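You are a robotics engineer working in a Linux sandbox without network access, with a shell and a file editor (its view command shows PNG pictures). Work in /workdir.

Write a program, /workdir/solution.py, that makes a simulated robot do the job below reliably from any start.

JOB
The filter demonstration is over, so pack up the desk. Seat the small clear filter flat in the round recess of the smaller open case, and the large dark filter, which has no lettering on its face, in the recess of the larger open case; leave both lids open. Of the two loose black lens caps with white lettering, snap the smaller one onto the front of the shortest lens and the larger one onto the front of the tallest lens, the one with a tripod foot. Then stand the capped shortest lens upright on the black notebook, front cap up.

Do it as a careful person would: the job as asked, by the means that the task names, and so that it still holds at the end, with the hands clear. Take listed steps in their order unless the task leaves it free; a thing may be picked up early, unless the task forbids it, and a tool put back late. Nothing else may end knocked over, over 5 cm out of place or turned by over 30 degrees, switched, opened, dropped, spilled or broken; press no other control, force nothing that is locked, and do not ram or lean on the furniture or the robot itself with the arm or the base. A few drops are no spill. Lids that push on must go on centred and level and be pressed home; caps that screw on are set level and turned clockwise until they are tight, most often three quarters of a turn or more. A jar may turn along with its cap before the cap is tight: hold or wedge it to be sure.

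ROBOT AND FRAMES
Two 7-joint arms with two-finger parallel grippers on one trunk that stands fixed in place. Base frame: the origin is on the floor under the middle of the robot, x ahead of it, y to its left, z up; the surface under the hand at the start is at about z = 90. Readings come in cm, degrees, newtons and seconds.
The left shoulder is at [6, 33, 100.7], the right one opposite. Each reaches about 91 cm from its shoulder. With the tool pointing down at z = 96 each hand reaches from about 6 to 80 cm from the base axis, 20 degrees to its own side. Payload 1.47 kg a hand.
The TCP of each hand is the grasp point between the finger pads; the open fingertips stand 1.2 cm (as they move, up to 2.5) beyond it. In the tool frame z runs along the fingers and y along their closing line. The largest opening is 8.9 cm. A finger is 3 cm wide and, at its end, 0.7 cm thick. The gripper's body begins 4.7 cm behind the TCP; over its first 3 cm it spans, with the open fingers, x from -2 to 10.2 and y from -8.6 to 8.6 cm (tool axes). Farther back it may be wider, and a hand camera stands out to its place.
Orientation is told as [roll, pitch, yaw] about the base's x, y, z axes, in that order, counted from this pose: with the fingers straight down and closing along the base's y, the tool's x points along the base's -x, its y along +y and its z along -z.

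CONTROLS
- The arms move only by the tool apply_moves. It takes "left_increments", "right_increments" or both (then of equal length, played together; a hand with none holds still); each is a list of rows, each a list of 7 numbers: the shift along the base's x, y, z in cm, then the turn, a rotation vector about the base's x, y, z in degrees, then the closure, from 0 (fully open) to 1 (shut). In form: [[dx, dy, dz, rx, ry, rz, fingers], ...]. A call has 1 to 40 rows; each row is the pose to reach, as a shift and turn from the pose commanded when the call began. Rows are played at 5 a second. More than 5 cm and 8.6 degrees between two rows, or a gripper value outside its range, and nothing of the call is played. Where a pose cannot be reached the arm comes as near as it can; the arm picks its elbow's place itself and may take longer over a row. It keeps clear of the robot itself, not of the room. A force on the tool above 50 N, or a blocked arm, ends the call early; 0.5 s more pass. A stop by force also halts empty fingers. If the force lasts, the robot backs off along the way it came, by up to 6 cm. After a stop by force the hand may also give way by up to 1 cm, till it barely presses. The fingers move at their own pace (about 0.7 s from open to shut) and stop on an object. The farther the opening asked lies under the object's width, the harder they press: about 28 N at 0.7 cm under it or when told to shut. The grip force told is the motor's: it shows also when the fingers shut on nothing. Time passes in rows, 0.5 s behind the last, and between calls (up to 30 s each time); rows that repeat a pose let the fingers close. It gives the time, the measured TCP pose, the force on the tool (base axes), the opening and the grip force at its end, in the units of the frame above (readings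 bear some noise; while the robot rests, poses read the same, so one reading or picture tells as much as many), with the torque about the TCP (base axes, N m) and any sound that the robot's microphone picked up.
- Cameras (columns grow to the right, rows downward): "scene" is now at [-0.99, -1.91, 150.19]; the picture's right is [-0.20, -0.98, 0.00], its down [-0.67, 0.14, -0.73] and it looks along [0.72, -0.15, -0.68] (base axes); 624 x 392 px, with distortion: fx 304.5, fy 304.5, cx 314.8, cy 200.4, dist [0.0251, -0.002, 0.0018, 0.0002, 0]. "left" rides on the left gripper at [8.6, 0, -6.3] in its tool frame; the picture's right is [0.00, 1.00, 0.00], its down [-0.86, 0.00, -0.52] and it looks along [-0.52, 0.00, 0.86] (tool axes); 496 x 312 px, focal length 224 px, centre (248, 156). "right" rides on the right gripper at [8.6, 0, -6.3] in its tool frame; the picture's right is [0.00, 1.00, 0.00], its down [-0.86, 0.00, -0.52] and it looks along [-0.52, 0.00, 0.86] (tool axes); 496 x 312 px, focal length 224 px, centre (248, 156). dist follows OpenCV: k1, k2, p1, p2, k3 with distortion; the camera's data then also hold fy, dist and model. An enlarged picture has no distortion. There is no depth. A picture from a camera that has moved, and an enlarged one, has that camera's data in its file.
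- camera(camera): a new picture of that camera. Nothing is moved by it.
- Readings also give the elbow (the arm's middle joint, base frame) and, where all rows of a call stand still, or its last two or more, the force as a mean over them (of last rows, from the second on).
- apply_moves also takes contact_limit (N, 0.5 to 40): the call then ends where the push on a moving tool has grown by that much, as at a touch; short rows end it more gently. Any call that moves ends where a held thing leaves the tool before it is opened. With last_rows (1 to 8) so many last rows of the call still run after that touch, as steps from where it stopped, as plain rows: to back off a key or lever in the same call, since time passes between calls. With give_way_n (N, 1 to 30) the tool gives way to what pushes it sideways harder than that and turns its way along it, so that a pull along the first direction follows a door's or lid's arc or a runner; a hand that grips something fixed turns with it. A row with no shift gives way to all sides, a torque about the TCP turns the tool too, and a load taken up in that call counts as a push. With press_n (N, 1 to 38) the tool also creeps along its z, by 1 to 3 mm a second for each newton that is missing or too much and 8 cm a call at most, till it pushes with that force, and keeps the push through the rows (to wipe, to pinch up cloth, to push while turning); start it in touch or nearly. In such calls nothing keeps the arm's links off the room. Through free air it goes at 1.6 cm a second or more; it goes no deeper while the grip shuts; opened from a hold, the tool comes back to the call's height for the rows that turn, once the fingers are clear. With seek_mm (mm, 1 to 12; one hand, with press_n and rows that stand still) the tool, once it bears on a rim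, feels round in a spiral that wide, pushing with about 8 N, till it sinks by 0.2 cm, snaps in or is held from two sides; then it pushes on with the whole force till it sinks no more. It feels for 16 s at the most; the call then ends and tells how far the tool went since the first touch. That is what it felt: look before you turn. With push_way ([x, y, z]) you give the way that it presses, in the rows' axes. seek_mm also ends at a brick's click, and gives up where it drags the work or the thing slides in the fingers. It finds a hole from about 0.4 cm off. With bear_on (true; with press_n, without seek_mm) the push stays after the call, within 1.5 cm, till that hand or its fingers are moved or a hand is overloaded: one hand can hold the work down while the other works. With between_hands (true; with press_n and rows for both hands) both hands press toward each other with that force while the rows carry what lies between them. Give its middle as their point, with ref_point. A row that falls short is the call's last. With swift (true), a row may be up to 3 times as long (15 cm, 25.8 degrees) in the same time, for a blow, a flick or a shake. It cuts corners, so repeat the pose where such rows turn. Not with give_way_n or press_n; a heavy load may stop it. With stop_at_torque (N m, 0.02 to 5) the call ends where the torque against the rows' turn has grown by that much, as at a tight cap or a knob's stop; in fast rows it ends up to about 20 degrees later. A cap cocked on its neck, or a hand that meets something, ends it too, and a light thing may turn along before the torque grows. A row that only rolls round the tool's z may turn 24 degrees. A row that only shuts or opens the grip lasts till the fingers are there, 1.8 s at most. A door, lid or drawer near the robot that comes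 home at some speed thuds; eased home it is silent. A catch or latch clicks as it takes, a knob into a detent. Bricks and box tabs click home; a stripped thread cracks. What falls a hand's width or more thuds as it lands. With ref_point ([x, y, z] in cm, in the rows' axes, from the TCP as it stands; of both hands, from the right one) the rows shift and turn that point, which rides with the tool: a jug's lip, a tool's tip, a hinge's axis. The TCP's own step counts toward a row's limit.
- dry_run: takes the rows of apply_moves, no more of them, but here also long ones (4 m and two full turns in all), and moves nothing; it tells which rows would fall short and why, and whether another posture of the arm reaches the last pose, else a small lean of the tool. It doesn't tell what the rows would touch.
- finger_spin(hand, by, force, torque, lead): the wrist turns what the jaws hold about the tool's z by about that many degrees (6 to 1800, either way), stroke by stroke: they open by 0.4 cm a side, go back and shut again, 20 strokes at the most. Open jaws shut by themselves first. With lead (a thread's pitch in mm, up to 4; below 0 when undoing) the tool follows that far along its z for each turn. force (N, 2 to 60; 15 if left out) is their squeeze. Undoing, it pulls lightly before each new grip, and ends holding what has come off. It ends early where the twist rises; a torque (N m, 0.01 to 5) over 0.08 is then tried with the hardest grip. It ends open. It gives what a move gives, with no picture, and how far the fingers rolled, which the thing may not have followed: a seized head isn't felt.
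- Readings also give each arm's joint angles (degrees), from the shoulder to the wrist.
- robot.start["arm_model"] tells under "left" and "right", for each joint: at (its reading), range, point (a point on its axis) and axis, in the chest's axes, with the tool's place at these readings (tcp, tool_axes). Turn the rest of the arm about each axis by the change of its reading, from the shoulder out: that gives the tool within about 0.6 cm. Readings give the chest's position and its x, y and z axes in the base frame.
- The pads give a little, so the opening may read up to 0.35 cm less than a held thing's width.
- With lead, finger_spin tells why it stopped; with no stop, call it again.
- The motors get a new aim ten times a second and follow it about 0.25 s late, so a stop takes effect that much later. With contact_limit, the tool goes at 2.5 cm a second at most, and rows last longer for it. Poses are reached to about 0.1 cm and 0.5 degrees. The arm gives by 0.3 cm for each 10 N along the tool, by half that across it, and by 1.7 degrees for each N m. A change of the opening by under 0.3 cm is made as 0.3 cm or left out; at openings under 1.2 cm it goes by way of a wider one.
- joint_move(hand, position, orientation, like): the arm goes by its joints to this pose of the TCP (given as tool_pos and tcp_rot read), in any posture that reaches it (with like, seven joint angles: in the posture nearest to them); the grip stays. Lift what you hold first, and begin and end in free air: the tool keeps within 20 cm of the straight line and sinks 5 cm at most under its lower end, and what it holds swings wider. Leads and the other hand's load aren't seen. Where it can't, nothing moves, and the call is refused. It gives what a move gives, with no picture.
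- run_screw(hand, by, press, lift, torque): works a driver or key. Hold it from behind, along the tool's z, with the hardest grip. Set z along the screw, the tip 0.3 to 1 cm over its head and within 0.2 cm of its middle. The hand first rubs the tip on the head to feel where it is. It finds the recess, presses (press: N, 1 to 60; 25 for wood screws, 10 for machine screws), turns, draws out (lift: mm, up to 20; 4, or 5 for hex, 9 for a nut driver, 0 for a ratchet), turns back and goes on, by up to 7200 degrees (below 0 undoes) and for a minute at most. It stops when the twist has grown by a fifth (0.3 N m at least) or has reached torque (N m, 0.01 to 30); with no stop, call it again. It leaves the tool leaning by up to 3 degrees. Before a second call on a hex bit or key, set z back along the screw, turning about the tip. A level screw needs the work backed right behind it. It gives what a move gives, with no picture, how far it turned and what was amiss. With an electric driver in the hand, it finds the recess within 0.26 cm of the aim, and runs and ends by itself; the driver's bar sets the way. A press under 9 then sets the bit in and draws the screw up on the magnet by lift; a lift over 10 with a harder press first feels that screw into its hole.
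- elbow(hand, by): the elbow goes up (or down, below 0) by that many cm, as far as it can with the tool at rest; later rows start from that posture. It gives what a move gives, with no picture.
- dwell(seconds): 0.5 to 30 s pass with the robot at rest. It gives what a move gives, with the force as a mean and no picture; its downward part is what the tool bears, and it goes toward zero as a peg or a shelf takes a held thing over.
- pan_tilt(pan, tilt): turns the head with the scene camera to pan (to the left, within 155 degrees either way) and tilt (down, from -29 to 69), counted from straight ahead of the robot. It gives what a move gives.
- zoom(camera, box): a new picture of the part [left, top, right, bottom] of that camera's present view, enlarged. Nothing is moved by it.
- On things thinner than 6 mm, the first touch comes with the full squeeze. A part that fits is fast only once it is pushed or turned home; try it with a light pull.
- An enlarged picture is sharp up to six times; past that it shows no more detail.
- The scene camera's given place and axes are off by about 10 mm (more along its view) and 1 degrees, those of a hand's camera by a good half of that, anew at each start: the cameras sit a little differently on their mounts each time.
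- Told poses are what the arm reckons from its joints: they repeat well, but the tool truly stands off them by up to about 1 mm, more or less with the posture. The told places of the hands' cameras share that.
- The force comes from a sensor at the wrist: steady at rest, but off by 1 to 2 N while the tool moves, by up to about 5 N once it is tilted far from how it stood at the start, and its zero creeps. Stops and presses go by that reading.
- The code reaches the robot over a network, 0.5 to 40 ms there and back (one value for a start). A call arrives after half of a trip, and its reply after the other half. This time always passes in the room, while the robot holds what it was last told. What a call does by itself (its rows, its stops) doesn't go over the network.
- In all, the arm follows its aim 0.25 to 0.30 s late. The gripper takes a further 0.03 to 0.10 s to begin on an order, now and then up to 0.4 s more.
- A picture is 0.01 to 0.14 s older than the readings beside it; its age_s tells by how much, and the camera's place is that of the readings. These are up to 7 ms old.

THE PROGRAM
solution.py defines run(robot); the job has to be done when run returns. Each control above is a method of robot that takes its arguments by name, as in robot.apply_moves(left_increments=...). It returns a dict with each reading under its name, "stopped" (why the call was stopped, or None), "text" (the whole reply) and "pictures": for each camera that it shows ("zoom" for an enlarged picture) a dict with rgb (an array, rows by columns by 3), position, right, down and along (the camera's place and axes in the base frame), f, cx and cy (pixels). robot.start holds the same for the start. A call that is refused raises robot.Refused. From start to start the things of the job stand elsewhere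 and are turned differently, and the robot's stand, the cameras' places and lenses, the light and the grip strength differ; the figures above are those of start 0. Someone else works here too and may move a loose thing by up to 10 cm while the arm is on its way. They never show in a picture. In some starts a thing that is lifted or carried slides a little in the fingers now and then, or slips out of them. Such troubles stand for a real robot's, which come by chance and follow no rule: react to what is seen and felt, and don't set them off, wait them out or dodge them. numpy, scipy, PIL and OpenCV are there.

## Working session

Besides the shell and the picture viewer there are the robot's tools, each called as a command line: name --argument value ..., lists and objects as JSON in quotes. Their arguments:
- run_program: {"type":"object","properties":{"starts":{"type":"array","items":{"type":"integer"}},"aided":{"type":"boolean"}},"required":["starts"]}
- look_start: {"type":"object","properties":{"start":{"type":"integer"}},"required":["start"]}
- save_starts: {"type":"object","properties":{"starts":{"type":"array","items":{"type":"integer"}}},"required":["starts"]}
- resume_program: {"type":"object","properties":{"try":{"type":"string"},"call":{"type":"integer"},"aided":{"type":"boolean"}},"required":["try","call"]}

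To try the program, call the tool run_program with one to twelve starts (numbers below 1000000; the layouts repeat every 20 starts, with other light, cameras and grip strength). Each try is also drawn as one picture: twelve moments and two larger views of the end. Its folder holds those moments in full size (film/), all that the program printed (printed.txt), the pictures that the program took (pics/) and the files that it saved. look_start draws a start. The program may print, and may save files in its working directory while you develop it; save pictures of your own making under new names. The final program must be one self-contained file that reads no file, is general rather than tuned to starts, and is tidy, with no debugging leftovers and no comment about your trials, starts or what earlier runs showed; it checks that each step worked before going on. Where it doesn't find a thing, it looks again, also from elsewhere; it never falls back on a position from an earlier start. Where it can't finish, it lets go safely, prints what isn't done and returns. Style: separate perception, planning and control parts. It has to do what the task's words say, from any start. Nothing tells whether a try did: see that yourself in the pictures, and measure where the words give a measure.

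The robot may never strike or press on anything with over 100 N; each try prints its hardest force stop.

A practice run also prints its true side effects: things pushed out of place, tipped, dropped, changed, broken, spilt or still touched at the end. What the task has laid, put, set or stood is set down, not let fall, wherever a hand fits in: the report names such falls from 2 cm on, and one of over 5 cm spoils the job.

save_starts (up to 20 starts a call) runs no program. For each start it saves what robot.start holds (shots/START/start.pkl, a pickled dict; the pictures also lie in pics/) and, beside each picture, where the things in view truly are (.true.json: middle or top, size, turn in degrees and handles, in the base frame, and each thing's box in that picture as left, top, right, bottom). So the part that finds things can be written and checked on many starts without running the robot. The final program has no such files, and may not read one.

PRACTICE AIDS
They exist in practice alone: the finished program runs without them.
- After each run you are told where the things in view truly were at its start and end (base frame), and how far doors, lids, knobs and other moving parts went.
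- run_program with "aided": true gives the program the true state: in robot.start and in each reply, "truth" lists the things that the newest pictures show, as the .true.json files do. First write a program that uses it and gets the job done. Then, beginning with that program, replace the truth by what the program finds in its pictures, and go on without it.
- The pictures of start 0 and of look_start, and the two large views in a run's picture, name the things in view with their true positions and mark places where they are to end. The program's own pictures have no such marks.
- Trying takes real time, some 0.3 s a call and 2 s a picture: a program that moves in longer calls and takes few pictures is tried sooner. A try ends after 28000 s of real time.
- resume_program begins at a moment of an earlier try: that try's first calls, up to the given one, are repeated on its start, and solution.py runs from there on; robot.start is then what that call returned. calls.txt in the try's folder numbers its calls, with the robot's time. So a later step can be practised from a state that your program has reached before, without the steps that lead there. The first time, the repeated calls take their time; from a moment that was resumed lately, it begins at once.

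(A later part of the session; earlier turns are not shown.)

View /workdir/runs/065_start2008/film.png

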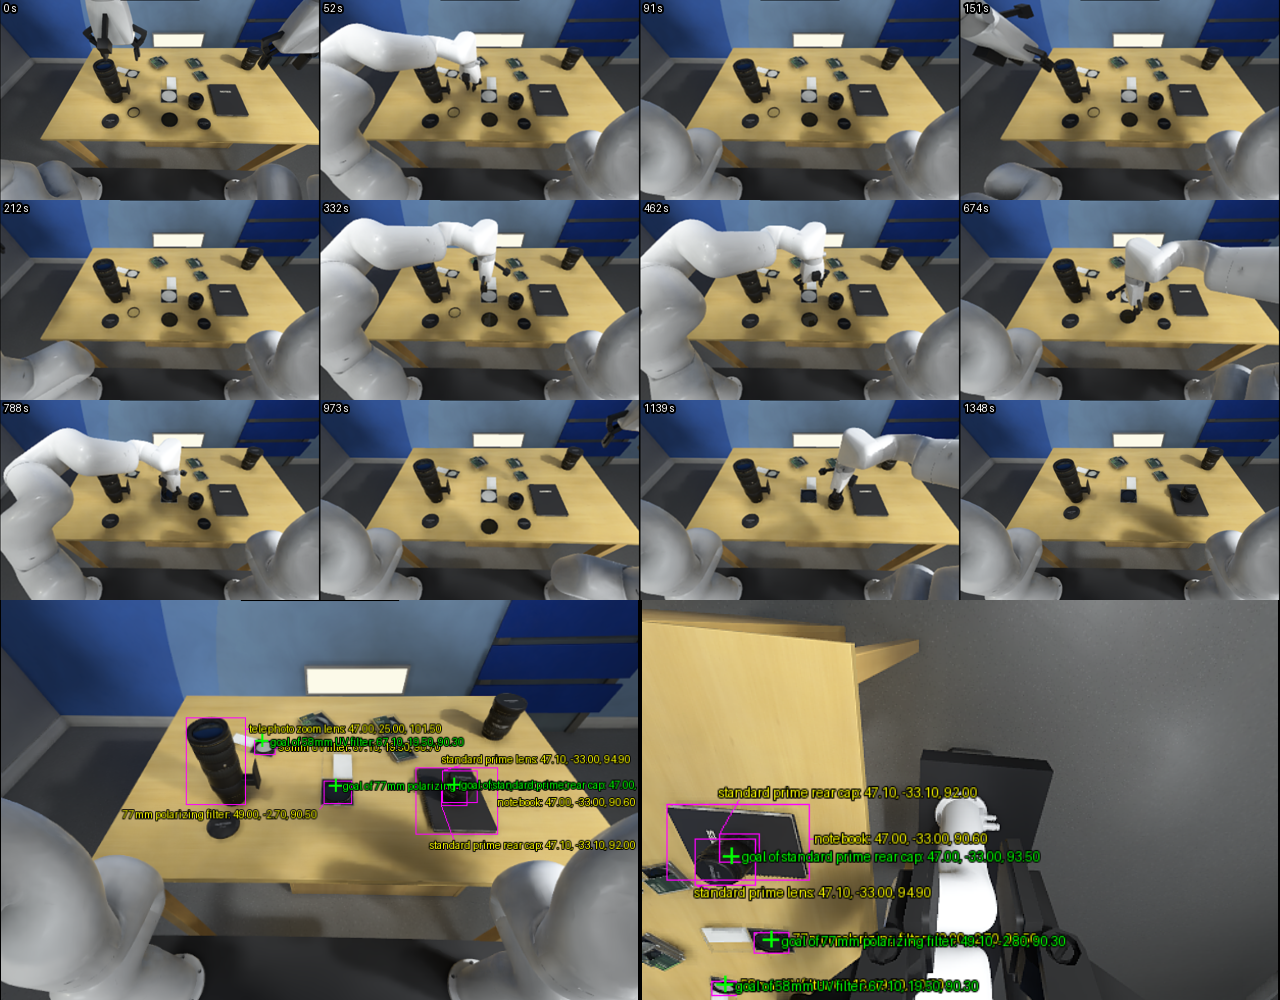

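```bash
cd /workdir; wc -l src/*.py; cat src/e_hand.py
```

```text
   108 src/a_head.py
   213 src/b1_views.py
   548 src/b2_things.py
   473 src/c_plan.py
   197 src/d_control.py
   521 src/e_hand.py
   270 src/f_job.py
  2330 total
# ======================================================================================
# Control: what a hand can do
# ======================================================================================

class Hand:
    """One arm with its camera, and the skills that the job is made of.

    The arms' readings differ a little: the offset is how much higher than its known height this hand felt the desk."""

    def __init__(self, link, side, desk):
        self.link, self.side, self.desk, self.arm = link, side, desk, Arm(link, side)
        self.camera = HandCamera(link, self.arm)
        self.planner = Planner(self.arm.kinematics, desk, self.camera.from_pose)
        self.held, self.grip, self.offset, self.calibrated, self.parked = None, None, 0.0, False, False
        self.tries_to_put_down, self.misfits, self.targets = 0, 0, []

    # ---- travelling ----

    @property
    def load(self):
        return self.grip.balls(self.held.shape) if self.held else ()

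    @property
    def high(self):
        return self.arm.aim.at[2] > self.desk.height + 31.5

    def travel(self, goal):
        """Goes to a pose if there is a clear way; tells whether there was."""
        arm = self.arm
        waypoints = self.planner.route(arm.joints, arm.aim, goal, arm.gap, self.load)
        note("go", self.side, [(*w.at.round(1), round(w.yaw)) for w in waypoints or ()], level=2)
        if waypoints:
            arm.move(*waypoints, rest=1)
        return bool(waypoints)

    def swing(self, pose):
        """Goes from one high pose to another and ends with the elbow up; a wide swing is made in two."""
        arm, self.parked = self.arm, False
        here, there = (unit(flat(at - arm.kinematics.shoulder)) for at in (arm.aim.at, pose.at))
        if here @ there < 0.2:
            self.swing(self.planner.high_pose(arm.kinematics.shoulder + 42 * unit(here + there)))
        posture = arm.kinematics.elbow_up(pose)
        if not (posture is not None and arm.swing(pose, posture) or self.travel(pose)):
            raise Trouble(f"the {self.side} hand finds no clear way")

    def visit(self, poses, tries=6):
        """Goes to the first of some poses to which there is a clear way."""
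        for goal in islice(poses, tries):
            if self.high and not self.held and (self.parked or goal.at[2] < self.arm.aim.at[2] - 3):
                self.swing(replace(self.planner.high_pose(goal.at, 33.0), yaw=goal.yaw))
            if self.travel(goal):
                return
        raise Trouble(f"the {self.side} hand finds no clear way")

    def go(self, pose):
        self.visit([pose])

    def draw_back(self, height=HOVER):
        self.arm.move(self.arm.aim.raised(0.8), step=0.4)
        self.arm.move(self.arm.aim.raised(height - 0.8), step=2.0)

    def rise(self):
        if not self.high:
            here = self.arm.aim
            self.visit(replace(self.planner.high_pose(here.at + shift, 33.0), yaw=here.yaw)
                       for shift in np.vstack([np.zeros(3), 15 * heading_ring(5)]))

    def direction(self, outward):
        """A far place at an angle from straight ahead, counted towards this arm's side."""
        shoulder = self.arm.kinematics.shoulder
        return shoulder + 60 * heading(outward * np.sign(shoulder[1]))

    def park(self):
        if not self.parked:
            self.rise()
            self.swing(self.planner.high_pose(self.direction(85), 36.0, farthest=30.0))
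            self.parked = True

    # ---- looking ----

    def picture(self, points=None):
        view = self.camera.zoom(points)
        if self.held:
            view.cover(self.held.shape.hulls(*self.grip.thing_at(self.arm.pose), 0.4))
        return view

    def look_around(self):
        self.desk.take_in(self.picture(), 0.8 if self.calibrated else 1.5)

    def overview(self, at, farthest=45.0):
        self.rise()
        self.arm.set_fingers(FULL_GAP)
        self.swing(self.planner.high_pose(at, lean=25.0, farthest=farthest))
        self.look_around()

    def look_from(self, thing, yaw, **options):
        self.visit(self.planner.viewpoints(thing, yaw, self.arm.gap, self.load, **options))

    def close_up(self, thing):
        view = self.picture(np.vstack(thing.shape.circles(thing.at, thing.up, 1.2 + thing.doubt)))
        for other in self.desk.present(thing):
            if other.kind in ("lens", "book"):
                view.cover(other.hulls(0.3))
        return view

    def find_again(self, thing):
        """Looks for a thing that is not where it was, from here and from higher up."""
        note("lost", thing)
        thing.doubt = max(thing.doubt, 1.5)
        for turn in (None, 0, 120, -120):
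            if turn is not None:
                self.look_from(thing, self.arm.kinematics.plain_yaw(thing.at) + turn, heights=(25, 17, 11), margin=4.0)
            self.look_around()
            if thing in self.desk.seen:
                return
        thing.lost = True
        raise Trouble(f"the {thing.name} is not in sight")

    def measure(self, thing):
        """Fixes a round thing's pose from close up."""
        spin = self.arm.aim.yaw - self.arm.kinematics.plain_yaw(thing.at)
        views = self.views_all_round(thing, (60, -60) if spin > 0 else (-60, 60), ((9, 12, 17, 25, 6),))
        if not self.desk.fix_pose(thing, views):
            thing.doubt = 1.5
            self.misfits += 0 if thing.fallen else {"lens": 1.0, "case": 0.25}.get(thing.kind, 0.5)
            raise Trouble(f"the {thing.name} could not be measured")
        self.misfits = 0

    def confirm(self, thing):
        """A last look before the hand comes down on a thing."""
        if not self.desk.fix_place(thing, self.close_up(thing)):
            self.find_again(thing)
            raise Moved(f"the {thing.name} has been moved")

    def views_all_round(self, thing, spins, heights):
        """Close pictures of a thing from several sides; it is looked for anew if it moves meanwhile."""
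        for _ in range(3):
            views, plain = [], self.arm.kinematics.plain_yaw(thing.at)
            for spin, choices in product(spins, heights):
                self.look_from(thing, plain + spin, heights=choices)
                views.append(self.close_up(thing))
                if not self.desk.recognise(thing, views[-1], settle=self.calibrated):
                    break
            else:
                return views
            self.find_again(thing)
        raise Trouble(f"the {thing.name} does not stay in sight")

    def calibrate(self, target, level):
        """Finds how the camera sits on its mount, from a sharp target and, if that is tilted, a level thing."""
        self.calibrated, self.misfits, self.targets = False, 0, self.targets + [target]
        views = self.views_all_round(target, (-120, 0, 120), ((15, 19, 25), (7, 10, 13)))
        done = self.desk.fix_mount(target, views, self.camera.mount)
        if done and tilt_of(target.up) > 1.0:
            views = self.views_all_round(level, (60, -60), ((10, 14, 18),))
            done = self.desk.fix_mount_height(level, views, self.camera.mount)
        if not done:
            raise Trouble(f"the {self.side} camera could not be calibrated")
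        self.calibrated = True

    # ---- feeling ----

    def feel(self, pose, above, below, sideways=0.1):
        """How far above a pose the tool meets something, or None."""
        self.arm.move(pose.raised(above), step=2.0)
        self.arm.settle(pose.raised(above), sideways, 0.1)
        met = self.arm.touch(pose.raised(-below))
        self.check_grip()
        return float((self.arm.pose.at - pose.at) @ UP / pose.up[2]) if met else None

    def feel_desk(self, near):
        """Finds the desk's height with the fingertips, on two bare spots that agree."""
        grip, tried, heights = Grip.planned(TOUCH_GAP, 0.0), [], []
        for _ in range(4):
            for station in islice(self.planner.bare_stations(grip, TOUCH_GAP, near, 2.8, shun=tried), 1):
                tried.append(Obstacle(station.pose.at, 0.0, 8.0))
                self.go(station.pose.raised(HOVER + 2))
                self.arm.set_fingers(TOUCH_GAP)
                met = self.feel(station.pose, HOVER, 3.0)
                self.draw_back(HOVER + 1)
                self.arm.set_fingers(FULL_GAP)
                heights += [] if met is None else [self.desk.height + met]
                note("desk felt", station.pose.at.round(), met)
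            for low, high in zip(sorted(heights), sorted(heights)[1:]):
                if high - low < 0.25:
                    return (low + high) / 2
        raise Trouble("the fingers did not find the desk")

    def touch_down(self, at, up, gap):
        """How far above a place the fingertips meet something when they are so far apart, or None."""
        at = at + self.offset * UP
        pose = Grip.planned(gap, 0.0, self.grip.lean).tool_pose(at, up, self.arm.aim.yaw)
        self.arm.move(pose.raised(1.5), step=0.5)
        self.arm.set_fingers(gap)
        met = self.feel(pose, 1.3, 0.4)
        note("touch down", met, float(((fingertips(self.arm.pose, self.arm.gap) - at) @ up).min()), self.arm.gap - gap, level=1)
        return None if met is None else float(((fingertips(self.arm.pose, self.arm.gap) - at) @ up).min())

    def feel_height(self, at, up, gap):
        met = self.touch_down(at, up, gap)
        self.arm.move(self.arm.aim.raised(1.5), step=0.5)
        return met

    def feel_riding(self, disc, case):
        """Nudges a filter that was just let go, so that it drops off the edge of its recess if it rides on that.

        Tells how much too high it then stands over the case's walls; endless if the two are not felt in place."""
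        walls = self.touch_down(case.at, case.up, disc.width + RELEASE)
        beside, middle = walls is not None and abs(walls - CASE_WALL) < 0.3, self.arm.aim.raised(0.1)
        if beside:
            self.arm.move(*(middle.shifted(way * middle.axes[:, 1]) for way in (0, 0.45, -0.45, 0)), step=0.1, rest=1)
        self.arm.move(middle.raised(1.4), step=0.5)
        ring = self.feel_height(case.at, case.up, disc.width - 0.9) if beside else None
        note("probe", disc.name, walls, ring, ring and ring - walls - disc.shape.height + CASE_WALL)
        if ring is None:
            return np.inf
        disc.at, disc.up = case.at + min(ring - disc.shape.height, walls - CASE_WALL) * case.up, case.up
        riding = ring - disc.shape.height - max(walls - CASE_WALL, 0.0)
        return riding if riding > -0.2 else np.inf

    # ---- taking ----

    def straddle(self, thing, pose, grip):
        """Brings the open fingers down beside a thing; tells by how much it lies higher than thought."""
        clear = thing.shape.height + CAP_HEIGHT + 0.2 - grip.tips
        self.arm.set_fingers(open_gap(thing))
        self.go(pose.raised(max(HOVER, clear + 1)))
        if thing.kind != "lens" and self.desk.lies_flat(thing):
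            to_desk = grip.tips + tip_reach(thing.width) - tip_reach(self.arm.gap)
            met = self.feel(pose.raised(-to_desk), clear + to_desk, 0.4)
            note("desk touch", met, level=1)
            if met is not None and abs(met) < 0.4:
                self.offset = met
                return met
        else:
            met = self.feel(pose.raised(self.offset), clear, 0.1)
            if met is None or met < 0.12:
                return self.offset + (-0.1 if met is None else met)
        raise Trouble(f"the fingers did not get down beside the {thing.name}")

    def check_grip(self):
        if self.held and abs(self.arm.gap - self.held.width) > 0.45:
            raise Slipped(f"the {self.held.name} has slipped")

    def close_on(self, thing, grip):
        arm = self.arm
        arm.set_fingers(thing.width - 0.9)
        note("gripped", thing.name, self.side, arm.gap, arm.read("gripper_force"))
        if not -0.45 < arm.gap - thing.width < 0.2:
            arm.set_fingers(open_gap(thing))
            raise Missed(f"the fingers missed the {thing.name}")
        self.held, thing.held, thing.lost, thing.host = thing, True, False, None
        self.grip, self.tries_to_put_down = grip.taken(arm.pose, thing.at, thing.up), 0

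    def lift(self):
        self.draw_back()
        self.check_grip()

    def pick(self, thing, station):
        self.arm.set_fingers(FULL_GAP)
        self.look_from(thing, station.pose.yaw)
        self.confirm(thing)
        pose = station.grip.tool_pose(thing.at, thing.up, station.pose.yaw)
        met = self.straddle(thing, pose, station.grip)
        thing.at = thing.at + met * UP
        self.arm.move(pose.raised(met), step=1.0)
        self.arm.settle(pose.raised(met), 0.1, 0.03)
        self.close_on(thing, station.grip)
        self.lift()

    def holds_fast(self, unloaded):
        """Tries the cap in the fingers with a light pull; a lens that comes along is set down again."""
        seat = self.arm.aim
        self.link.heard()
        self.arm.move(seat.raised(0.5), step=0.1)
        weight = self.arm.weigh() - unloaded
        note("light pull", weight, self.link.sounds)
        if weight < 1.6:
            return False
        self.arm.move(seat, step=0.1)
        return "pop" not in self.link.heard()

    def reach_down(self, thing, base, grip, yaw, above):
        """Takes a thing off a base; the fingers stop where they meet that.  A cap that is fast on a lens stays."""
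        thing.at = thing.at + self.offset * UP
        pose, unloaded = grip.tool_pose(thing.at, thing.up, yaw), self.arm.weigh()
        if self.feel(pose, above, 0.0) is None:
            self.arm.settle(pose, 0.1, 0.03)
        self.close_on(thing, grip)
        if base.kind == "lens" and self.holds_fast(unloaded):
            self.let_go(base)
            thing.fell_from = None
        self.lift()

    def take_back(self, thing):
        """Takes hold again of a thing that was just let go on its host."""
        self.arm.set_fingers(thing.width + RELEASE + 0.2)
        self.reach_down(thing, thing.host, planned_grip(thing, self.grip.lean), self.arm.aim.yaw, 1.3)

    def find_on(self, thing, base):
        """Where a fallen thing lies on a dark base, or None.  On a lens or the notebook only lettering shows."""
        desk, seat = self.desk, seat_of(base)[0]
        disc, lift = (desk["small cap"], thing.shape.height - CAP_SKIRT) if thing.kind == "lens" else (thing, 0.0)
        seat = seat + sum(other.shape.height for other in desk.things if other.host is base) * UP
        guess, views = replace(disc, at=seat + lift * UP, up=UP), []
        within, plain = base.shape.radius + 2.5 * (base.kind == "case"), self.arm.kinematics.plain_yaw(seat)
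        self.arm.set_fingers(FULL_GAP)
        for spin in (-60, 60):
            self.look_from(guess, plain + spin, heights=(9, 14, 20, 26), margin=within - 2)
            views.append(self.picture(np.vstack(disc.shape.circles(guess.at, UP, within))))
        at = darkened_place(views, guess, within, desk.present(thing)) if base.kind == "case" \
            else lettered_place(views, guess, within)
        note("on top", thing, base.name, at)
        return at - lift * UP if at is not None and obstacles_of(base)[0].plan_distance(at) < 1 else None

    def take_off(self, thing, base):
        """Takes a fallen thing off a dark base; tells whether it was there."""
        at = self.find_on(thing, base)
        without = [thing, base] + [other for other in self.desk.things if other.host is base]
        grips = [Grip.planned(thing.width, TIP_HEIGHT[thing.kind], lean) for lean in (0, -8, 8) if at is not None]
        stations = (self.planner.station(grip, at, UP, FULL_GAP, without, self.arm.aim.yaw) for grip in grips)
        if not (station := next(filter(None, stations), None)):
            return False
        self.go(station.pose.raised(HOVER))
        thing.at, thing.up = at, UP
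        try:
            self.reach_down(thing, base, station.grip, station.pose.yaw, 2.5)
        except Missed:
            note("missed on top", thing, base.name)
            self.desk.lose(thing, thing.fell_from)
            self.draw_back()
            return False
        return True

    def reach_across(self, grip, at, roll):
        """Brings a grip to a place between the arms, with the hand level."""
        *way, goal = self.planner.level_way(grip, at, roll)
        self.rise()
        self.go(way[0])
        self.arm.move(*way[1:], goal.raised(1.5))
        self.arm.move(goal, step=0.5)
        self.arm.settle(goal, 0.06, 0.06)

    def turn_upright(self):
        """Backs a level hand away from the other one and points it down again."""
        aim = self.arm.aim
        if tilt_of(aim.up) > 45:
            at = aim.at + (14 - abs(aim.at[1])) * unit(flat(aim.up))
            self.arm.move(*(Pose(at, aim.yaw, unit(up)) for up in (aim.up, aim.up + UP, UP)))

    def take_over(self, giver, meeting):
        """Takes a cap from the other hand by its other side, with the fingers across that hand's."""
        cap = giver.held
        giver.reach_across(giver.grip, meeting, 0.0)
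        at, up = giver.grip.thing_at(giver.arm.pose)
        at, grip = at + cap.shape.height * up, Grip.planned(cap.width, 0.2)
        self.arm.set_fingers(FULL_GAP)
        self.reach_across(grip, at, 90.0)
        self.arm.set_fingers(cap.width - 0.9)
        if not self.arm.gripping:
            self.arm.set_fingers(FULL_GAP)
            raise Trouble(f"the {self.side} hand missed the {cap.name}")
        giver.let_go()
        cap.turn_over()
        cap.at, cap.up = at, -up
        self.close_on(cap, grip)
        self.lift()

    # ---- putting ----

    def carry_to(self, host):
        """Takes the held thing to just above its host; gives the tool pose that would seat it."""
        for _ in range(3):
            station = self.planner.put_station(self.held, self.grip, host, self.arm.aim.yaw)
            if not station:
                raise Trouble(f"there is no room to put the {self.held.name} on the {host.name}")
            measured_at = host.at
            try:
                if host.kind != "book":
                    self.look_from(host, station.pose.yaw, heights=(5.5, 8, 11, 17))
                    self.confirm(host)
            except Moved:
                self.measure(host)
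                continue
            pose = station.pose.shifted(host.at - measured_at).raised(self.offset)
            self.go(pose.raised(HOVER))
            if host.kind == "book" and not self.desk.still_there(host, self.picture()):
                host.lost = True
                raise Trouble(f"the {host.name} has been moved")
            self.check_grip()
            note("true in hand", self.held, self.arm.pose, self.grip, level=1)
            return pose
        raise Trouble(f"the {host.name} does not stay in place")

    def lower_onto(self, host, pose):
        """Lowers the held thing onto the notebook, or till it is just above its seat."""
        if host.kind == "book":
            met, highest = self.feel(pose, 1.5, 0.5), 1.2
        else:
            met, highest = self.feel(pose, 1.6, -0.65) or self.find_seat(pose, PLAY[host.kind]), 0.6
        if met is None or met > highest:
            raise Trouble(f"the {self.held.name} does not meet the {host.name} where it should")

    def find_seat(self, pose, play):
        """Touches down on rings of spots till some lie deeper than others, and goes to the middle of those."""
        touches = []
        for spots in (np.vstack([np.zeros(3), 1.15 * heading_ring(4)]), 2.4 * heading_ring(8), 4 * heading_ring(12)):
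            for spot in play * spots @ about(UP, pose.yaw).T:
                met = self.feel(pose.shifted(spot), 0.6, 0.4, sideways=0.06)
                if met is None:
                    return None
                touches.append(flat(self.arm.pose.at - pose.raised(met).at) + met * UP)
                self.arm.move(pose.shifted(spot).raised(0.6), step=0.3)
            heights = np.array(touches)[:, 2]
            if np.ptp(heights) > 0.06:
                break
        deepest = np.array(touches)[heights < heights.min() + 0.035].mean(0)
        note("touches", self.held.name, np.round(touches, 2).tolist(), "->", deepest.round(2))
        seat = pose.shifted(flat(deepest))
        self.arm.settle(seat.raised(0.6), 0.05, 0.1)
        self.arm.move(seat.raised(deepest[2] + 0.12), step=0.2)
        self.arm.settle(seat.raised(deepest[2] + 0.12), 0.025, 0.05)
        return deepest[2]

    def snap(self, cap, lens):
        """Presses on a cap that lies on a lens, harder and harder; tells whether it was heard to snap and felt to sink.

        The arm bends aside under load, so it is steered back over the lens, and the other way as it eases off."""
        cap.at, cap.up = flat(cap.at) + seat_of(lens)[0][2] * UP, UP
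        met = self.touch_down(cap.top, UP, TOUCH_GAP)
        if met is None:
            raise Trouble(f"the {cap.name} is not on the {lens.name}")
        arm, axis, steered, sounds = self.arm, self.arm.pose.at, np.zeros(3), ""
        self.link.heard()
        for force in range(5, 33, 3):
            back = flat(axis - arm.pose.at)
            stopped = arm.press(force, back)
            steered, sounds = steered + back, sounds + self.link.heard()
            note("press", force, (arm.pose.at - axis).round(2), arm.read("force"), sounds, stopped, level=1)
            if stopped or "snap" in sounds:
                break
        if not stopped:
            arm.press(force + 3)
        sunk = axis[2] - arm.pose.at[2]
        cap.at = cap.at + (met - sunk) * UP
        for lighter in np.linspace(force, 1, 4)[1:]:
            arm.press(float(lighter), -steered / 3)
        arm.move(arm.aim.raised(1.5), step=0.5)
        sounds += self.link.heard()
        note("pressed", cap, force, sounds, stopped, sunk, lens)
        return sounds.rfind("snap") > sounds.rfind("pop") and sunk > 0.03

    def let_go(self, host=None):
        """Opens the fingers a little."""
        thing, arm = self.held, self.arm
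        thing.at, thing.up = self.grip.thing_at(arm.pose)
        self.held, thing.held, thing.doubt, thing.host = None, False, 0.3, host
        arm.set_fingers(thing.width + RELEASE)

    def put_down(self, near):
        """Sets the held thing on a bare spot of the desk, clear of where it came from."""
        thing = self.held
        origin = Obstacle(thing.at, 0.0, thing.shape.radius + 2.5)
        stations = self.planner.bare_stations(self.grip, open_gap(thing), near, thing.shape.radius + 1.5,
                                              self.arm.aim.yaw, 0.02 if thing.kind == "lens" else 0.003, [origin])
        for station in islice(stations, 0, 40, 8):
            self.go(station.pose.raised(HOVER))
            met = self.feel(station.pose, HOVER, 1.0)
            if met is not None and met < 1.2 + 1.5 * (thing.kind == "lens"):
                self.let_go()
                thing.at, thing.up, thing.doubt = flat(thing.at) + self.desk.height * UP, UP, 0.8
                note("put down", thing, thing.at.round(1), met)
                self.draw_back()
                return
            self.arm.move(station.pose.raised(HOVER))
        raise Trouble(f"there is no place to set the {thing.name} down")

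    def put_straight_down(self):
        """As a last resort, sets the held thing on whatever is below it."""
        thing = self.held
        self.arm.touch(self.arm.aim.at_height(self.desk.height), step=0.3)
        self.let_go()
        self.desk.lose(thing, thing.at)
        note("put straight down", thing)
        self.draw_back()

    def slide(self, case, station, shift):
        """Draws a case along the desk with the fingertips in its recess."""
        self.arm.set_fingers(FULL_GAP)
        self.look_from(case, station.pose.yaw)
        self.confirm(case)
        pose = station.grip.tool_pose(case.at, UP, station.pose.yaw)
        self.arm.set_fingers(TOUCH_GAP)
        self.go(pose.raised(HOVER))
        if self.feel(pose, 1.5, 1.0) is None:
            raise Trouble(f"the fingers missed the {case.name}")
        case.at, case.slid, case.doubt = case.at + shift, case.slid + shift, 1.0
        stopped = self.arm.press(4) or self.arm.press(4, shift)
        self.draw_back()
        if stopped:
            raise Trouble(f"the {case.name} would not slide: {stopped}")

    def come_free(self):
        """After trouble: lifts off, and sets down what is still in the fingers."""
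        thing = self.held
        if thing:
            self.arm.set_fingers(self.arm.opening)
        if thing and not self.arm.gripping:
            self.desk.lose(thing, self.grip.thing_at(self.arm.pose)[0])
            self.held = None
            note("fell", thing, thing.at.round(1), self.arm.pose.at.round(1))
        self.turn_upright()
        below = [o.top for o in self.planner.tall() if o.plan_distance(self.arm.aim.at) < 2]
        lift = max(below, default=self.desk.height + 1.0) + HOVER + 1.5 - self.arm.aim.at[2]
        if lift > 0.8:
            self.draw_back(min(lift, HOVER + 1))
        self.tries_to_put_down += 1
        if self.held and self.tries_to_put_down > 2:
            self.put_straight_down()
        elif self.held:
            self.put_down(thing.at)
```

```bash
cd /workdir; cat src/c_plan.py
```

```text
# ======================================================================================
# Planning
# ======================================================================================

@dataclass(frozen=True)
class Obstacle:
    """An upright prism over a rectangle with rounded corners (a cylinder where half is zero)."""
    at: np.ndarray
    top: float
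    radius: float = 0.0
    half: tuple = (0.0, 0.0)
    yaw: float = 0.0
    margin: float = 0.0

    def plan_distance(self, points):
        local = (points[..., :2] - self.at[:2]) @ about(UP, self.yaw)[:2, :2]
        beyond = np.abs(local) - self.half
        return np.linalg.norm(np.maximum(beyond, 0), axis=-1) + np.minimum(beyond.max(-1), 0) - self.radius

    def distance(self, points):
        side, above = self.plan_distance(points), points[..., 2] - self.top
        outside = np.hypot(np.maximum(side, 0), np.maximum(above, 0))
        return outside + np.minimum(np.maximum(side, above), 0) - self.margin


def obstacles_of(thing):
    """Prisms around a thing, grown by the doubt about its place.  A tripod foot not yet seen may be on any side."""
    (a, b), base = thing.half, thing.at[2] - thing.rest_height

    def prism(x, y, top, radius=0.0, half=(0.0, 0.0)):
        middle = thing.offset(x, y)
        slope = norm(thing.up[:2]) * (radius + max(half)) - (middle - thing.at) @ thing.up
        return Obstacle(middle, base + top + slope, radius + thing.doubt, half, thing.yaw)

    if thing.kind == "case":
        return [prism(0, 0, 0.7, half=(a, b)), prism(1.5 * a, 0, 1.15, half=(a / 2 + 0.15, b)),
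                prism(2.5 * a, 0, 1.5, half=(a / 2, b))]
    if thing.kind == "book":
        return [prism(0, 0, thing.shape.height, half=(a, b))]
    prisms = [prism(0, 0, thing.shape.height + CAP_HEIGHT * (thing.kind == "lens"), thing.shape.radius)]
    if thing.shape is TALL_LENS and thing.foot_votes.max() < FOOT_KNOWN:
        prisms += [prism(0, 0, 14.1, 8.0)]
    elif thing.shape is TALL_LENS:
        prisms += [prism(5.6, 0, 8.2, 0.2, (2.1, 1.1)), prism(7.4, 0, 14.1, 0.2, (0.3, 1.8)), prism(0, 4.6, 8.0, 0.9)]
    return prisms


def footprint(thing):
    """Points that cover what a thing takes up on the desk."""
    if thing.kind not in ("case", "book"):
        return thing.at + thing.shape.radius * heading_ring(24)
    a, b = thing.half
    return thing.box(np.linspace(-a, 3 * a if thing.kind == "case" else a, 21), np.linspace(-b, b, 9), [0])


def clearance(balls, obstacles):
    """The least gap between balls (rows of x, y, z, radius) and obstacles."""
    return min((float((o.distance(balls[:, :3]) - balls[:, 3]).min()) for o in obstacles), default=99.0)


def finger_balls(gap):
    """The fingers and their links as balls in the tool frame."""
    tip, balls = tip_reach(gap), []
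    for side in (-1, 1):
        pad = gap / 2
        for x in (-1.2, -0.4, 0.4, 1.2):
            balls.append((x, side * (pad + 0.35), tip - 0.35, 0.4))
        for x in (-0.85, 0.0, 0.85):
            balls += [(x, side * (pad + 0.7), tip - back, 0.75) for back in (1.6, 2.6, 3.6)]
        for x in (-0.5, 0.5):
            balls += [(x, side * (pad + 1.2), tip - 4.5, 1.0), (x, side * (pad + 2.4), tip - 6.1, 1.1)]
        balls += [(0.0, side * min(7.7, pad + 3.8), tip - 7.6, 1.1), (0.0, side * 6.0, -7.7, 1.1)]
    return np.array(balls)


def fingertips(pose, gap):
    """The corners of the fingertips."""
    return pose.at + np.array(list(product((-1.5, 1.5), (-gap / 2, gap / 2), [tip_reach(gap)]))) @ pose.axes.T


PALM_BALLS = np.array(
    [(x, y, -5.4, 0.9) for x in (-1.2, 0.5, 2.2) for y in (-4.3, -2.2, 0, 2.2, 4.3)]
    + [(x, y, z, 1.3) for z, xs in ((-7.5, (-1.3, 2.1)), (-10, (-1.8, 2.3)), (-12.5, (-2.2, 2.5)))
       for x in xs for y in (-3.9, -2, 0, 2, 3.9)]
    + [(-4.5, y, z, 1.3) for y in (-2, 0, 2) for z in (-9.1, -11)]
    + [(9.3, 0, -7.8, 2.2), (7.0, 0, -10.3, 0.9), (5.0, 0, -11.5, 0.9), (0, 4.6, -16.3, 1.2)]
    + [(0, 0, z, 3.9) for z in (-13, -15.5, -18, -21, -24.5)])
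FOREARM_BALLS = np.array(
    [(0, 0, z, 4.1) for z in np.arange(0, 25, 3)]
    + [(x, y, z, 2.3) for x, z in ((-1.9, 0), (1.9, 0), (0, -1.9)) for y in (-3.5, 3.5, 6.6)]
    + [(x, np.interp(z, (6, 24), (6.6, 2.4)), z, 2.3) for x in (-1.9, 1.9) for z in np.arange(2, 25, 2)])


def hand_balls(pose, gap, extra=()):
    local = np.vstack([finger_balls(gap), PALM_BALLS, np.reshape(extra, (-1, 4))])
    return np.column_stack([pose.at + local[:, :3] @ pose.axes.T, local[:, 3]])


@dataclass(frozen=True)
class Grip:
    """Where a thing sits in the hand: the middle of its underside and its up, both in the tool frame."""
    at: np.ndarray
    up: np.ndarray
    tips: float
    lean: float

    @classmethod
    def planned(cls, gap, tips, lean=0.0):
        """The fingers lean about their closing line, and their lowest corner is so high above the underside."""
        up = np.array([np.sin(np.radians(lean)), 0, -np.cos(np.radians(lean))])
        contact = np.array([-np.clip(lean / 7, -1.1, 1.1), 0, tip_reach(gap)])
        corner = np.array([-1.5 * np.sign(lean), 0, tip_reach(gap)])
        return cls(contact + ((corner - contact) @ up - tips) * up, up, tips, lean)

    def taken(self, pose, at, up):
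        """The grip on a thing at a given place; the fingers centre it between them."""
        return replace(self, at=(at - pose.at) @ pose.axes * [1, 0, 1], up=up @ pose.axes)

    def thing_at(self, pose):
        return pose.at + pose.axes @ self.at, pose.axes @ self.up

    def tool_pose(self, at, up, yaw):
        """The tool pose with a given yaw that brings the thing to a place."""
        pose = Pose(at, yaw, up)
        for _ in range(6):
            pose = replace(pose, up=unit(pose.up + up - pose.axes @ self.up))
        return pose.shifted(-pose.axes @ self.at)

    def balls(self, shape):
        """The held thing as balls in the tool frame."""
        across = np.cross([0, 1, 0], self.up)
        disc = heading_ring(20) @ [across, np.cross(self.up, across), self.up]
        return np.array([(*(self.at + z * self.up + (shape.radius - 0.3) * spoke), 0.4)
                         for z in np.arange(0.4, shape.height, 1.5) for spoke in disc])


class Kinematics:
    """One arm's joints, and the posture that it takes by itself along a row of tool poses."""
    LEAST_ELBOW = 33.0
    JOINT_MARGIN = 4.0

    def __init__(self, model, chest, chest_axes):
        self.chest, self.chest_axes = np.array(chest, float), np.array(chest_axes, float).T
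        self.zero = np.array(model["at"], float)
        self.points = np.array(model["point"], float)
        self.axes = np.array([unit(a) for a in model["axis"]])
        self.tcp, self.tool_axes = np.array(model["tcp"], float), np.array(model["tool_axes"], float).T
        self.limits = np.array(model["range"], float) + [self.JOINT_MARGIN, -self.JOINT_MARGIN]
        self.limits[3, 0] = self.LEAST_ELBOW
        self.shoulder = self.chest + self.chest_axes @ self.points[0]
        self.sense = float(np.sign(self.axes[0, 2]))

    def forward(self, joints):
        turn, shift = self.chest_axes, self.chest
        points, axes = np.empty((7, 3)), np.empty((7, 3))
        for i in range(7):
            points[i], axes[i] = turn @ self.points[i] + shift, turn @ self.axes[i]
            turn = turn @ about(self.axes[i], joints[i] - self.zero[i])
            shift = points[i] - turn @ self.points[i]
        return points, axes, turn @ self.tcp + shift, turn @ self.tool_axes

    def solve(self, joints, pose, rounds=12):
        """The joint angles for a pose that are reached with the least change, or None.

        A joint that is already beyond its limit may stay there, but go no farther."""
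        joints, goal = np.array(joints, float), pose.axes
        low, high = np.minimum(self.limits[:, 0], joints), np.maximum(self.limits[:, 1], joints)
        for _ in range(rounds):
            points, axes, tcp, tool = self.forward(joints)
            error = np.r_[(pose.at - tcp) / 30, np.cross(tool.T, goal.T).sum(0) / 2]
            if np.abs(error).max() < 1e-3:
                return joints if (joints >= low).all() and (joints <= high).all() else None
            jacobian = np.vstack([np.cross(axes, tcp - points).T / 30, axes.T])
            change = jacobian.T @ np.linalg.solve(jacobian @ jacobian.T + 1e-4 * np.eye(6), error)
            joints += np.degrees(change) * min(1.0, 0.3 / np.abs(change).max())
            if joints[3] < low[3] - 15:
                break
        return None

    def plain_yaw(self, at):
        """The yaw at which the last joint stands in the middle of its range."""
        return bearing(at - self.shoulder) + 180.0

    def elbow_up(self, pose):
        """The posture for a pose with the arm in an upright plane, or None."""
        azimuth, spin = bearing(pose.at - self.shoulder), pose.yaw - self.plain_yaw(pose.at)
        guess = np.clip([self.sense * azimuth, 0, 0, 100, 0, 80, -self.sense * spin], *self.limits.T)
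        return self.solve(guess, pose, rounds=40) if abs(spin) < 180 else None

    def pose_of(self, at, axes, joints):
        up = -axes[:, 2]
        yaw = bearing(leaning(up).T @ -axes[:, 0])
        about_yaw = self.plain_yaw(at) - self.sense * joints[6]
        return Pose(np.array(at, float), about_yaw + wrapped(yaw - about_yaw), up)

    def link_balls(self, joints):
        """Wrist, forearm and upper arm as balls in the base frame.  The forearm bears the wrist from the outside."""
        points, axes, _, tool = self.forward(joints)
        elbow, wrist, outward = points[3], points[5], axes[5] * np.sign(self.shoulder[1])
        back, neck = axes[4] * np.sign((elbow - wrist) @ axes[4]), points[6] - 9.0 * tool[:, 2]
        forearm = wrist + FOREARM_BALLS[:, :3] @ [np.cross(outward, back), outward, back]
        balls = [(*(neck + s * (wrist - neck)), 4.1) for s in (0.2, 0.6)]
        balls += [(*(wrist + length * back + y * axes[3]), 5.2) for length in (27, 31, 35) for y in (-3.5, 0, 3.5)]
        balls += [(*(self.shoulder + s * (elbow - self.shoulder)), 8.0) for s in (0.3, 0.65, 1.0)]
        return np.vstack([np.column_stack([forearm, FOREARM_BALLS[:, 3]]), balls])

    def room_along(self, joints, poses, gap, obstacles, load=(), enough=-99.0):
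        """The least clearance along poses and the last posture; (-99, None) where they are out of reach."""
        room = 99.0
        column = [Obstacle(self.shoulder, self.shoulder[2] + 6, 8.0)]
        for pose in poses:
            joints = self.solve(joints, pose)
            if joints is None:
                return -99.0, None
            hand = hand_balls(pose, gap, load)
            room = min(room, clearance(np.vstack([hand, self.link_balls(joints)]), obstacles),
                       clearance(hand, column))
            if room < enough:
                return room, None
        return room, joints


HOVER = 3.4
TOUCH_GAP = 2.5
RELEASE = 0.5
MOST_SLIDE = 4.2
GOOD_ACCESS = 3.4
TIP_HEIGHT = {"clear filter": 0.38, "dark filter": 0.38, "cap": 0.4, "lens": 4.55}
PLAY = {"case": 0.1, "lens": 0.2}


def planned_grip(thing, lean=0.0):
    tips = 0.0 if thing.face_down else TIP_HEIGHT[thing.kind] - abs(lean) / 100
    return Grip.planned(thing.width, max(tips, 0.08), lean)


def open_gap(thing):
    return min(FULL_GAP, thing.width + 1.4)


def seat_of(host):
    """Where the underside of a thing belongs on its host, and which way is up there."""
    height = {"case": 0.0, "lens": host.shape.height - CAP_SKIRT, "book": host.shape.height}[host.kind]
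    return host.at + height * host.up, host.up


def landing_places(desk, thing):
    """The dark things on which a fallen thing may have come to lie, the nearest first."""
    kinds = {"cap": ("lens", "case"), "lens": ("book",)}.get(thing.kind, ("case",))
    bases = [(obstacles_of(base)[0].plan_distance(thing.fell_from), base) for base in desk.standing(thing)
             if base.kind in kinds and thing.fell_from[2] > base.top[2] - 1]
    return [base for apart, base in sorted(bases, key=lambda pair: pair[0]) if apart < 8]


@dataclass(frozen=True)
class Station:
    """A tool pose at which the fingers work, and how good it is."""
    merit: float
    grip: Grip
    pose: Pose


class Planner:
    """Chooses from where one hand looks, how it takes hold and which way it travels."""
    LEAST_ROOM = 0.7
    TRAVEL_ROOM = 2.0
    DETOUR_ROUNDS = 250

    def __init__(self, kinematics, desk, view_from):
        self.kinematics, self.desk, self.view_from = kinematics, desk, view_from
        self.random = np.random.default_rng(0)

    @property
    def floor(self):
        """The desk with the flat things on it."""
        return Obstacle(np.zeros(3), self.desk.height + 1.5, 500.0)

    def tall(self, *without):
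        return [o for t in self.desk.present(*without) if t.kind == "lens" for o in obstacles_of(t)]

    def low(self, *without):
        return [o for t in self.desk.present(*without) if t.kind != "lens" and not t.host for o in obstacles_of(t)]

    def distance(self, at):
        return norm(flat(at - self.kinematics.shoulder))

    def station(self, grip, at, up, gap, without, yaw=None, turn_cost=0.003, extra=()):
        """The best way to bring a grip to a place (and on by the extra shifts), or None where there is no room.

        The fingers keep off the things that are not left out; they may come down on a lid if need be."""
        tall, low, plain = self.tall(*without), self.low(*without), self.kinematics.plain_yaw(at)
        lids = [o for thing in without if thing.kind == "case" for o in obstacles_of(thing)[1:]]
        yaw, stretch, options = plain if yaw is None else yaw, max(0.0, self.distance(at) - 55) / 30, []
        for spin in range(-160, 161, 10):
            pose = grip.tool_pose(at, up, plain + spin)
            poses = [pose] + [pose.shifted(shift) for shift in extra]
            balls = np.vstack([hand_balls(p, gap) for p in poses])
            room, beside = clearance(balls, tall), clearance(balls, low)
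            if room >= self.LEAST_ROOM and beside >= 0:
                off_lid = np.clip(clearance(balls, lids), -0.2, 0.05)
                merit = min(room, 3.0) - stretch + 2 * min(beside, 0.6) + 4 * off_lid
                options.append((merit - abs(spin) / 400 - turn_cost * abs(pose.yaw - yaw), poses))
        for merit, poses in sorted(options, key=lambda option: -option[0]):
            joints = self.kinematics.elbow_up(poses[0])
            poses = poses + [p.raised(height) for height in (HOVER / 2, HOVER + 1.5) for p in (poses[-1], poses[0])]
            if joints is not None and self.kinematics.room_along(joints, poses, gap, tall)[0] >= self.LEAST_ROOM:
                under_arm = clearance(self.kinematics.link_balls(joints), tall)
                return Station(merit + min(under_arm / 2 - 1, 0.0), grip, poses[0])
        return None

    def pick_station(self, thing, lean, yaw=None, turn_cost=0.003):
        return self.station(planned_grip(thing, lean), thing.at, thing.up, open_gap(thing), [thing], yaw, turn_cost)

    def put_station(self, thing, grip, host, yaw=None):
        """A lens is held by a ring that turns, so it is best not turned on the way."""
        at, up = seat_of(host)
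        inward = unit(flat(self.kinematics.shoulder - at))
        stations = (self.station(grip, at + nearer * inward, up, thing.width + RELEASE, [thing, host], yaw,
                                 0.1 if thing.kind == "lens" else 0.003)
                    for nearer in ((0, 1.5, 3) if host.kind == "book" else (0,)))
        return next(filter(None, stations), None)

    def transfer(self, thing, host, lean):
        """The station for picking up a thing that lets it be put on its host, with the merit of both, or None."""
        pick = self.pick_station(thing, lean)
        put = pick and self.put_station(thing, pick.grip, host, pick.pose.yaw)
        if put and thing.kind == "lens":
            pick = self.pick_station(thing, lean, put.pose.yaw, 0.1)
        return put and replace(pick, merit=min(pick.merit, put.merit))

    def viewpoints(self, thing, yaw, gap, load=(), heights=(7, 11, 17, 25), margin=1.5):
        """Tool poses from which the camera has a thing in plain view; those near a yaw and a height come first."""
        plain, tall = self.kinematics.plain_yaw(thing.top), self.tall()
        outline = thing.top + (thing.shape.radius + margin) * heading_ring(16)
        yaw = plain + np.clip(yaw - plain, -160, 160)
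        options = [(abs(turn) / 25 + rank + abs(x + 2) / 6 + abs(y) / 5 + lean / 8, yaw + turn, height, x, y, lean)
                   for turn in range(-320, 321, 20) if abs(yaw + turn - plain) <= 160
                   for rank, height in enumerate(heights) for x in (-2, -7, 4) for y in (0, -6, 6)
                   for lean in ((0,) if len(load) else (0, 20))]
        for _, yaw, height, x, y, lean in sorted(options):
            up = self.leaning_out(thing.top, lean)
            pose = Pose(thing.top + height * up, yaw, up)
            pose = pose.shifted(pose.axes @ [x, y, 0])
            balls, view = hand_balls(pose, gap, load), self.view_from(pose)
            if clearance(balls, tall) < self.TRAVEL_ROOM or not view.shows(outline):
                continue
            rays = view.at + np.linspace(0.15, 0.97, 16)[:, None, None] * (outline - view.at)
            hidden = (np.linalg.norm(rays[..., None, :] - balls[:, :3], axis=-1) < balls[:, 3] + 0.1).any(-1)
            hidden |= np.any([o.distance(rays) < 0 for o in self.tall(thing)], axis=0)
            if hidden.any(0).mean() < 0.3 and self.kinematics.elbow_up(pose) is not None:
                yield pose

    def leaning_out(self, at, lean):
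        return unit(UP - np.tan(np.radians(lean)) * unit(flat(at - self.kinematics.shoulder)))

    def high_pose(self, at, height=34.0, lean=0.0, farthest=45.0):
        """A pose well above everything, in the direction of a place; leaning out, the camera looks straight down."""
        shoulder = self.kinematics.shoulder
        out = unit(flat(at - shoulder))
        at = flat(shoulder) + out * np.clip(self.distance(at) - 5, 27, farthest) + (self.desk.height + height) * UP
        return Pose(at, self.kinematics.plain_yaw(at), self.leaning_out(at, lean))

    def within_reach(self, pose):
        inward = unit(flat(self.kinematics.shoulder - pose.at))
        drawn_in = (pose.shifted(step * inward) for step in range(0, 30, 3))
        return next((p for p in drawn_in if self.kinematics.elbow_up(p) is not None), pose)

    def plain_routes(self, start, goal, loaded):
        """Up, across and down.  What is carried stays low, an empty hand goes high."""
        short = norm(flat(goal.at - start.at)) < 10
        level = max(start.at[2], goal.at[2], self.desk.height + (0 if loaded or short else 11.0))
        for z in [level] if loaded else [level, max(level, self.desk.height + 28)]:
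            yield [self.within_reach(start.at_height(z)), self.within_reach(goal.at_height(z)), goal]

    def detour(self, joints, start, goal, loaded, follow):
        """Grows a tree of short random moves till the goal can be reached from one of them; waypoints or None."""
        tree = [([start], joints)]
        low, high = np.minimum(start.at, goal.at) - [16, 16, 0], np.maximum(start.at, goal.at) + [16, 16, 0]
        for share in np.linspace(0, 1, self.DETOUR_ROUNDS):
            ceiling = high + max(0, self.desk.height + 32 - high[2]) * (share ** 3 if loaded else 1) * UP
            aim = start.towards(goal, self.random.uniform())
            aim = Pose(self.random.uniform(low, ceiling), aim.yaw + self.random.uniform(-50, 50), aim.up)
            apart = [norm(path[-1].at - aim.at) + abs(path[-1].yaw - aim.yaw) / 8 for path, _ in tree]
            path, posture = tree[np.argmin(apart)]
            path = path + [path[-1].towards(aim, min(1, 9 / min(apart)))]
            posture = follow(posture, path[-2:])
            if posture is None:
                continue
            tree.append((path, posture))
            for ending in ([goal], [goal.at_height(max(goal.at[2], path[-1].at[2])), goal]):
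                if follow(posture, path[-1:] + ending) is not None:
                    path = path + ending
                    for k in range(len(path) - 2, 0, -1):
                        if follow(joints, path[:k] + path[k + 1:]) is not None:
                            del path[k]
                    return path[1:]
        return None

    def route(self, joints, start, goal, gap, load=()):
        """Waypoints that keep clear of everything, or come no nearer to it than the two ends are; or None."""
        def follow(posture, path):
            poses = between(path[0], path[1:], 2.0, 8.0)
            if all(clearance(hand_balls(pose, gap, load), obstacles) >= 0 for pose in poses):
                return self.kinematics.room_along(posture, poses, gap, obstacles, load, 0.0)[1]
            return None

        postures = [posture for posture in (joints, self.kinematics.elbow_up(goal)) if posture is not None]
        ends = np.vstack([hand_balls(pose, gap, load) for pose in (start, goal)]
                         + [self.kinematics.link_balls(posture) for posture in postures])
        for room in (self.TRAVEL_ROOM, self.LEAST_ROOM):
            obstacles = [replace(o, margin=min(room, clearance(ends, [o]) - 0.2)) for o in self.tall() + [self.floor]]
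            plain = (way for way in self.plain_routes(start, goal, len(load) > 0)
                     if follow(joints, [start] + way) is not None)
            waypoints = next(plain, None) or self.detour(joints, start, goal, len(load) > 0, follow)
            if waypoints:
                return waypoints
        return None

    def bare_stations(self, grip, gap, near, radius, yaw=None, turn_cost=0.003, shun=()):
        """Stations at places in the last wide picture with nothing but desk around them, the nearest first."""
        known = self.tall() + self.low() + list(shun)
        around = np.vstack([share * radius * heading_ring(16) for share in (0.3, 0.7, 1)])
        for at in sorted(self.desk.search.places(2.0, near, 40.0), key=lambda place: norm(flat(place - near))):
            if 25 < self.distance(at) < 66 and min(o.plan_distance(at) for o in known) > radius \
                    and self.desk.cluttered(at + around).max() < 0.5:
                station = self.station(grip, at, UP, gap, [], yaw, turn_cost)
                if station and station.merit > 3:
                    yield station

    def level_way(self, grip, at, roll):
        """Poses in which the tool turns from upright to level, facing the other arm, and brings a grip to a place."""
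        out = np.array([0.0, np.sign(self.kinematics.shoulder[1]), 0.0])
        return [grip.tool_pose(at + back * out, unit(up), 180 - roll * out[1])
                for back, up in ((16, UP), (16, UP + out), (12, out), (0, out))]

    def slide_station(self, case, shift):
        """The fingertips stand in the recess; they lean where they must."""
        stations = (self.station(Grip.planned(TOUCH_GAP, 0.0, lean), case.at, UP, TOUCH_GAP, [case],
                                 extra=(shift / 2, shift)) for lean in (0, -15, 15, -30, 30))
        return max(filter(None, stations), key=lambda s: s.merit - abs(s.grip.lean) / 15, default=None)


def gaps(thing, others):
    """The gap between a thing's footprint and each other one's; below zero, how far it must go to get clear."""
    ways = heading_ring(180).T
    extent = (footprint(thing) @ ways).max(0)
    return np.array([((footprint(other) @ ways).min(0) - extent).max() for other in others])


def helpful_slides(desk, planners, case, disc):
    """Shifts that give a case more room, to lie flat or for the hand, as (gain, shift), the best first.

    It stays within a few cm of where it was and bumps into nothing."""
    others = desk.standing(case)
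    twin = [other for other in others if other.kind == "case"]
    apart = gaps(case, twin).min(initial=9.0)
    crowded = apart < 3 and not all(map(desk.lies_flat, twin + [case]))

    def worth(moved):
        stations = [planner.put_station(disc, planned_grip(disc), moved) for planner in planners]
        access = max((min(station.merit, GOOD_ACCESS) for station in stations if station), default=-2.0)
        return access + (gaps(moved, twin).min(initial=max(apart, 0) + 2) if crowded else 0.0)

    now, least, options = worth(case), np.minimum(gaps(case, others) - 0.1, 0.4), []
    if now > GOOD_ACCESS - 0.6 and not crowded:
        return []
    for length, way in product((1.5, 3.0, MOST_SLIDE), heading_ring(16)):
        shift = length * way
        path = [replace(case, at=case.at + share * shift) for share in (0.5, 1.0)]
        if norm(case.slid + shift) < MOST_SLIDE + 0.01 and all((gaps(step, others) >= least).all() for step in path) \
                and desk.cluttered(footprint(path[-1])).mean() < 0.1:
            options.append((worth(path[-1]) - now - 0.05 * length, shift))
    return sorted((option for option in options if option[0] > 0.4), key=lambda option: -option[0])
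```

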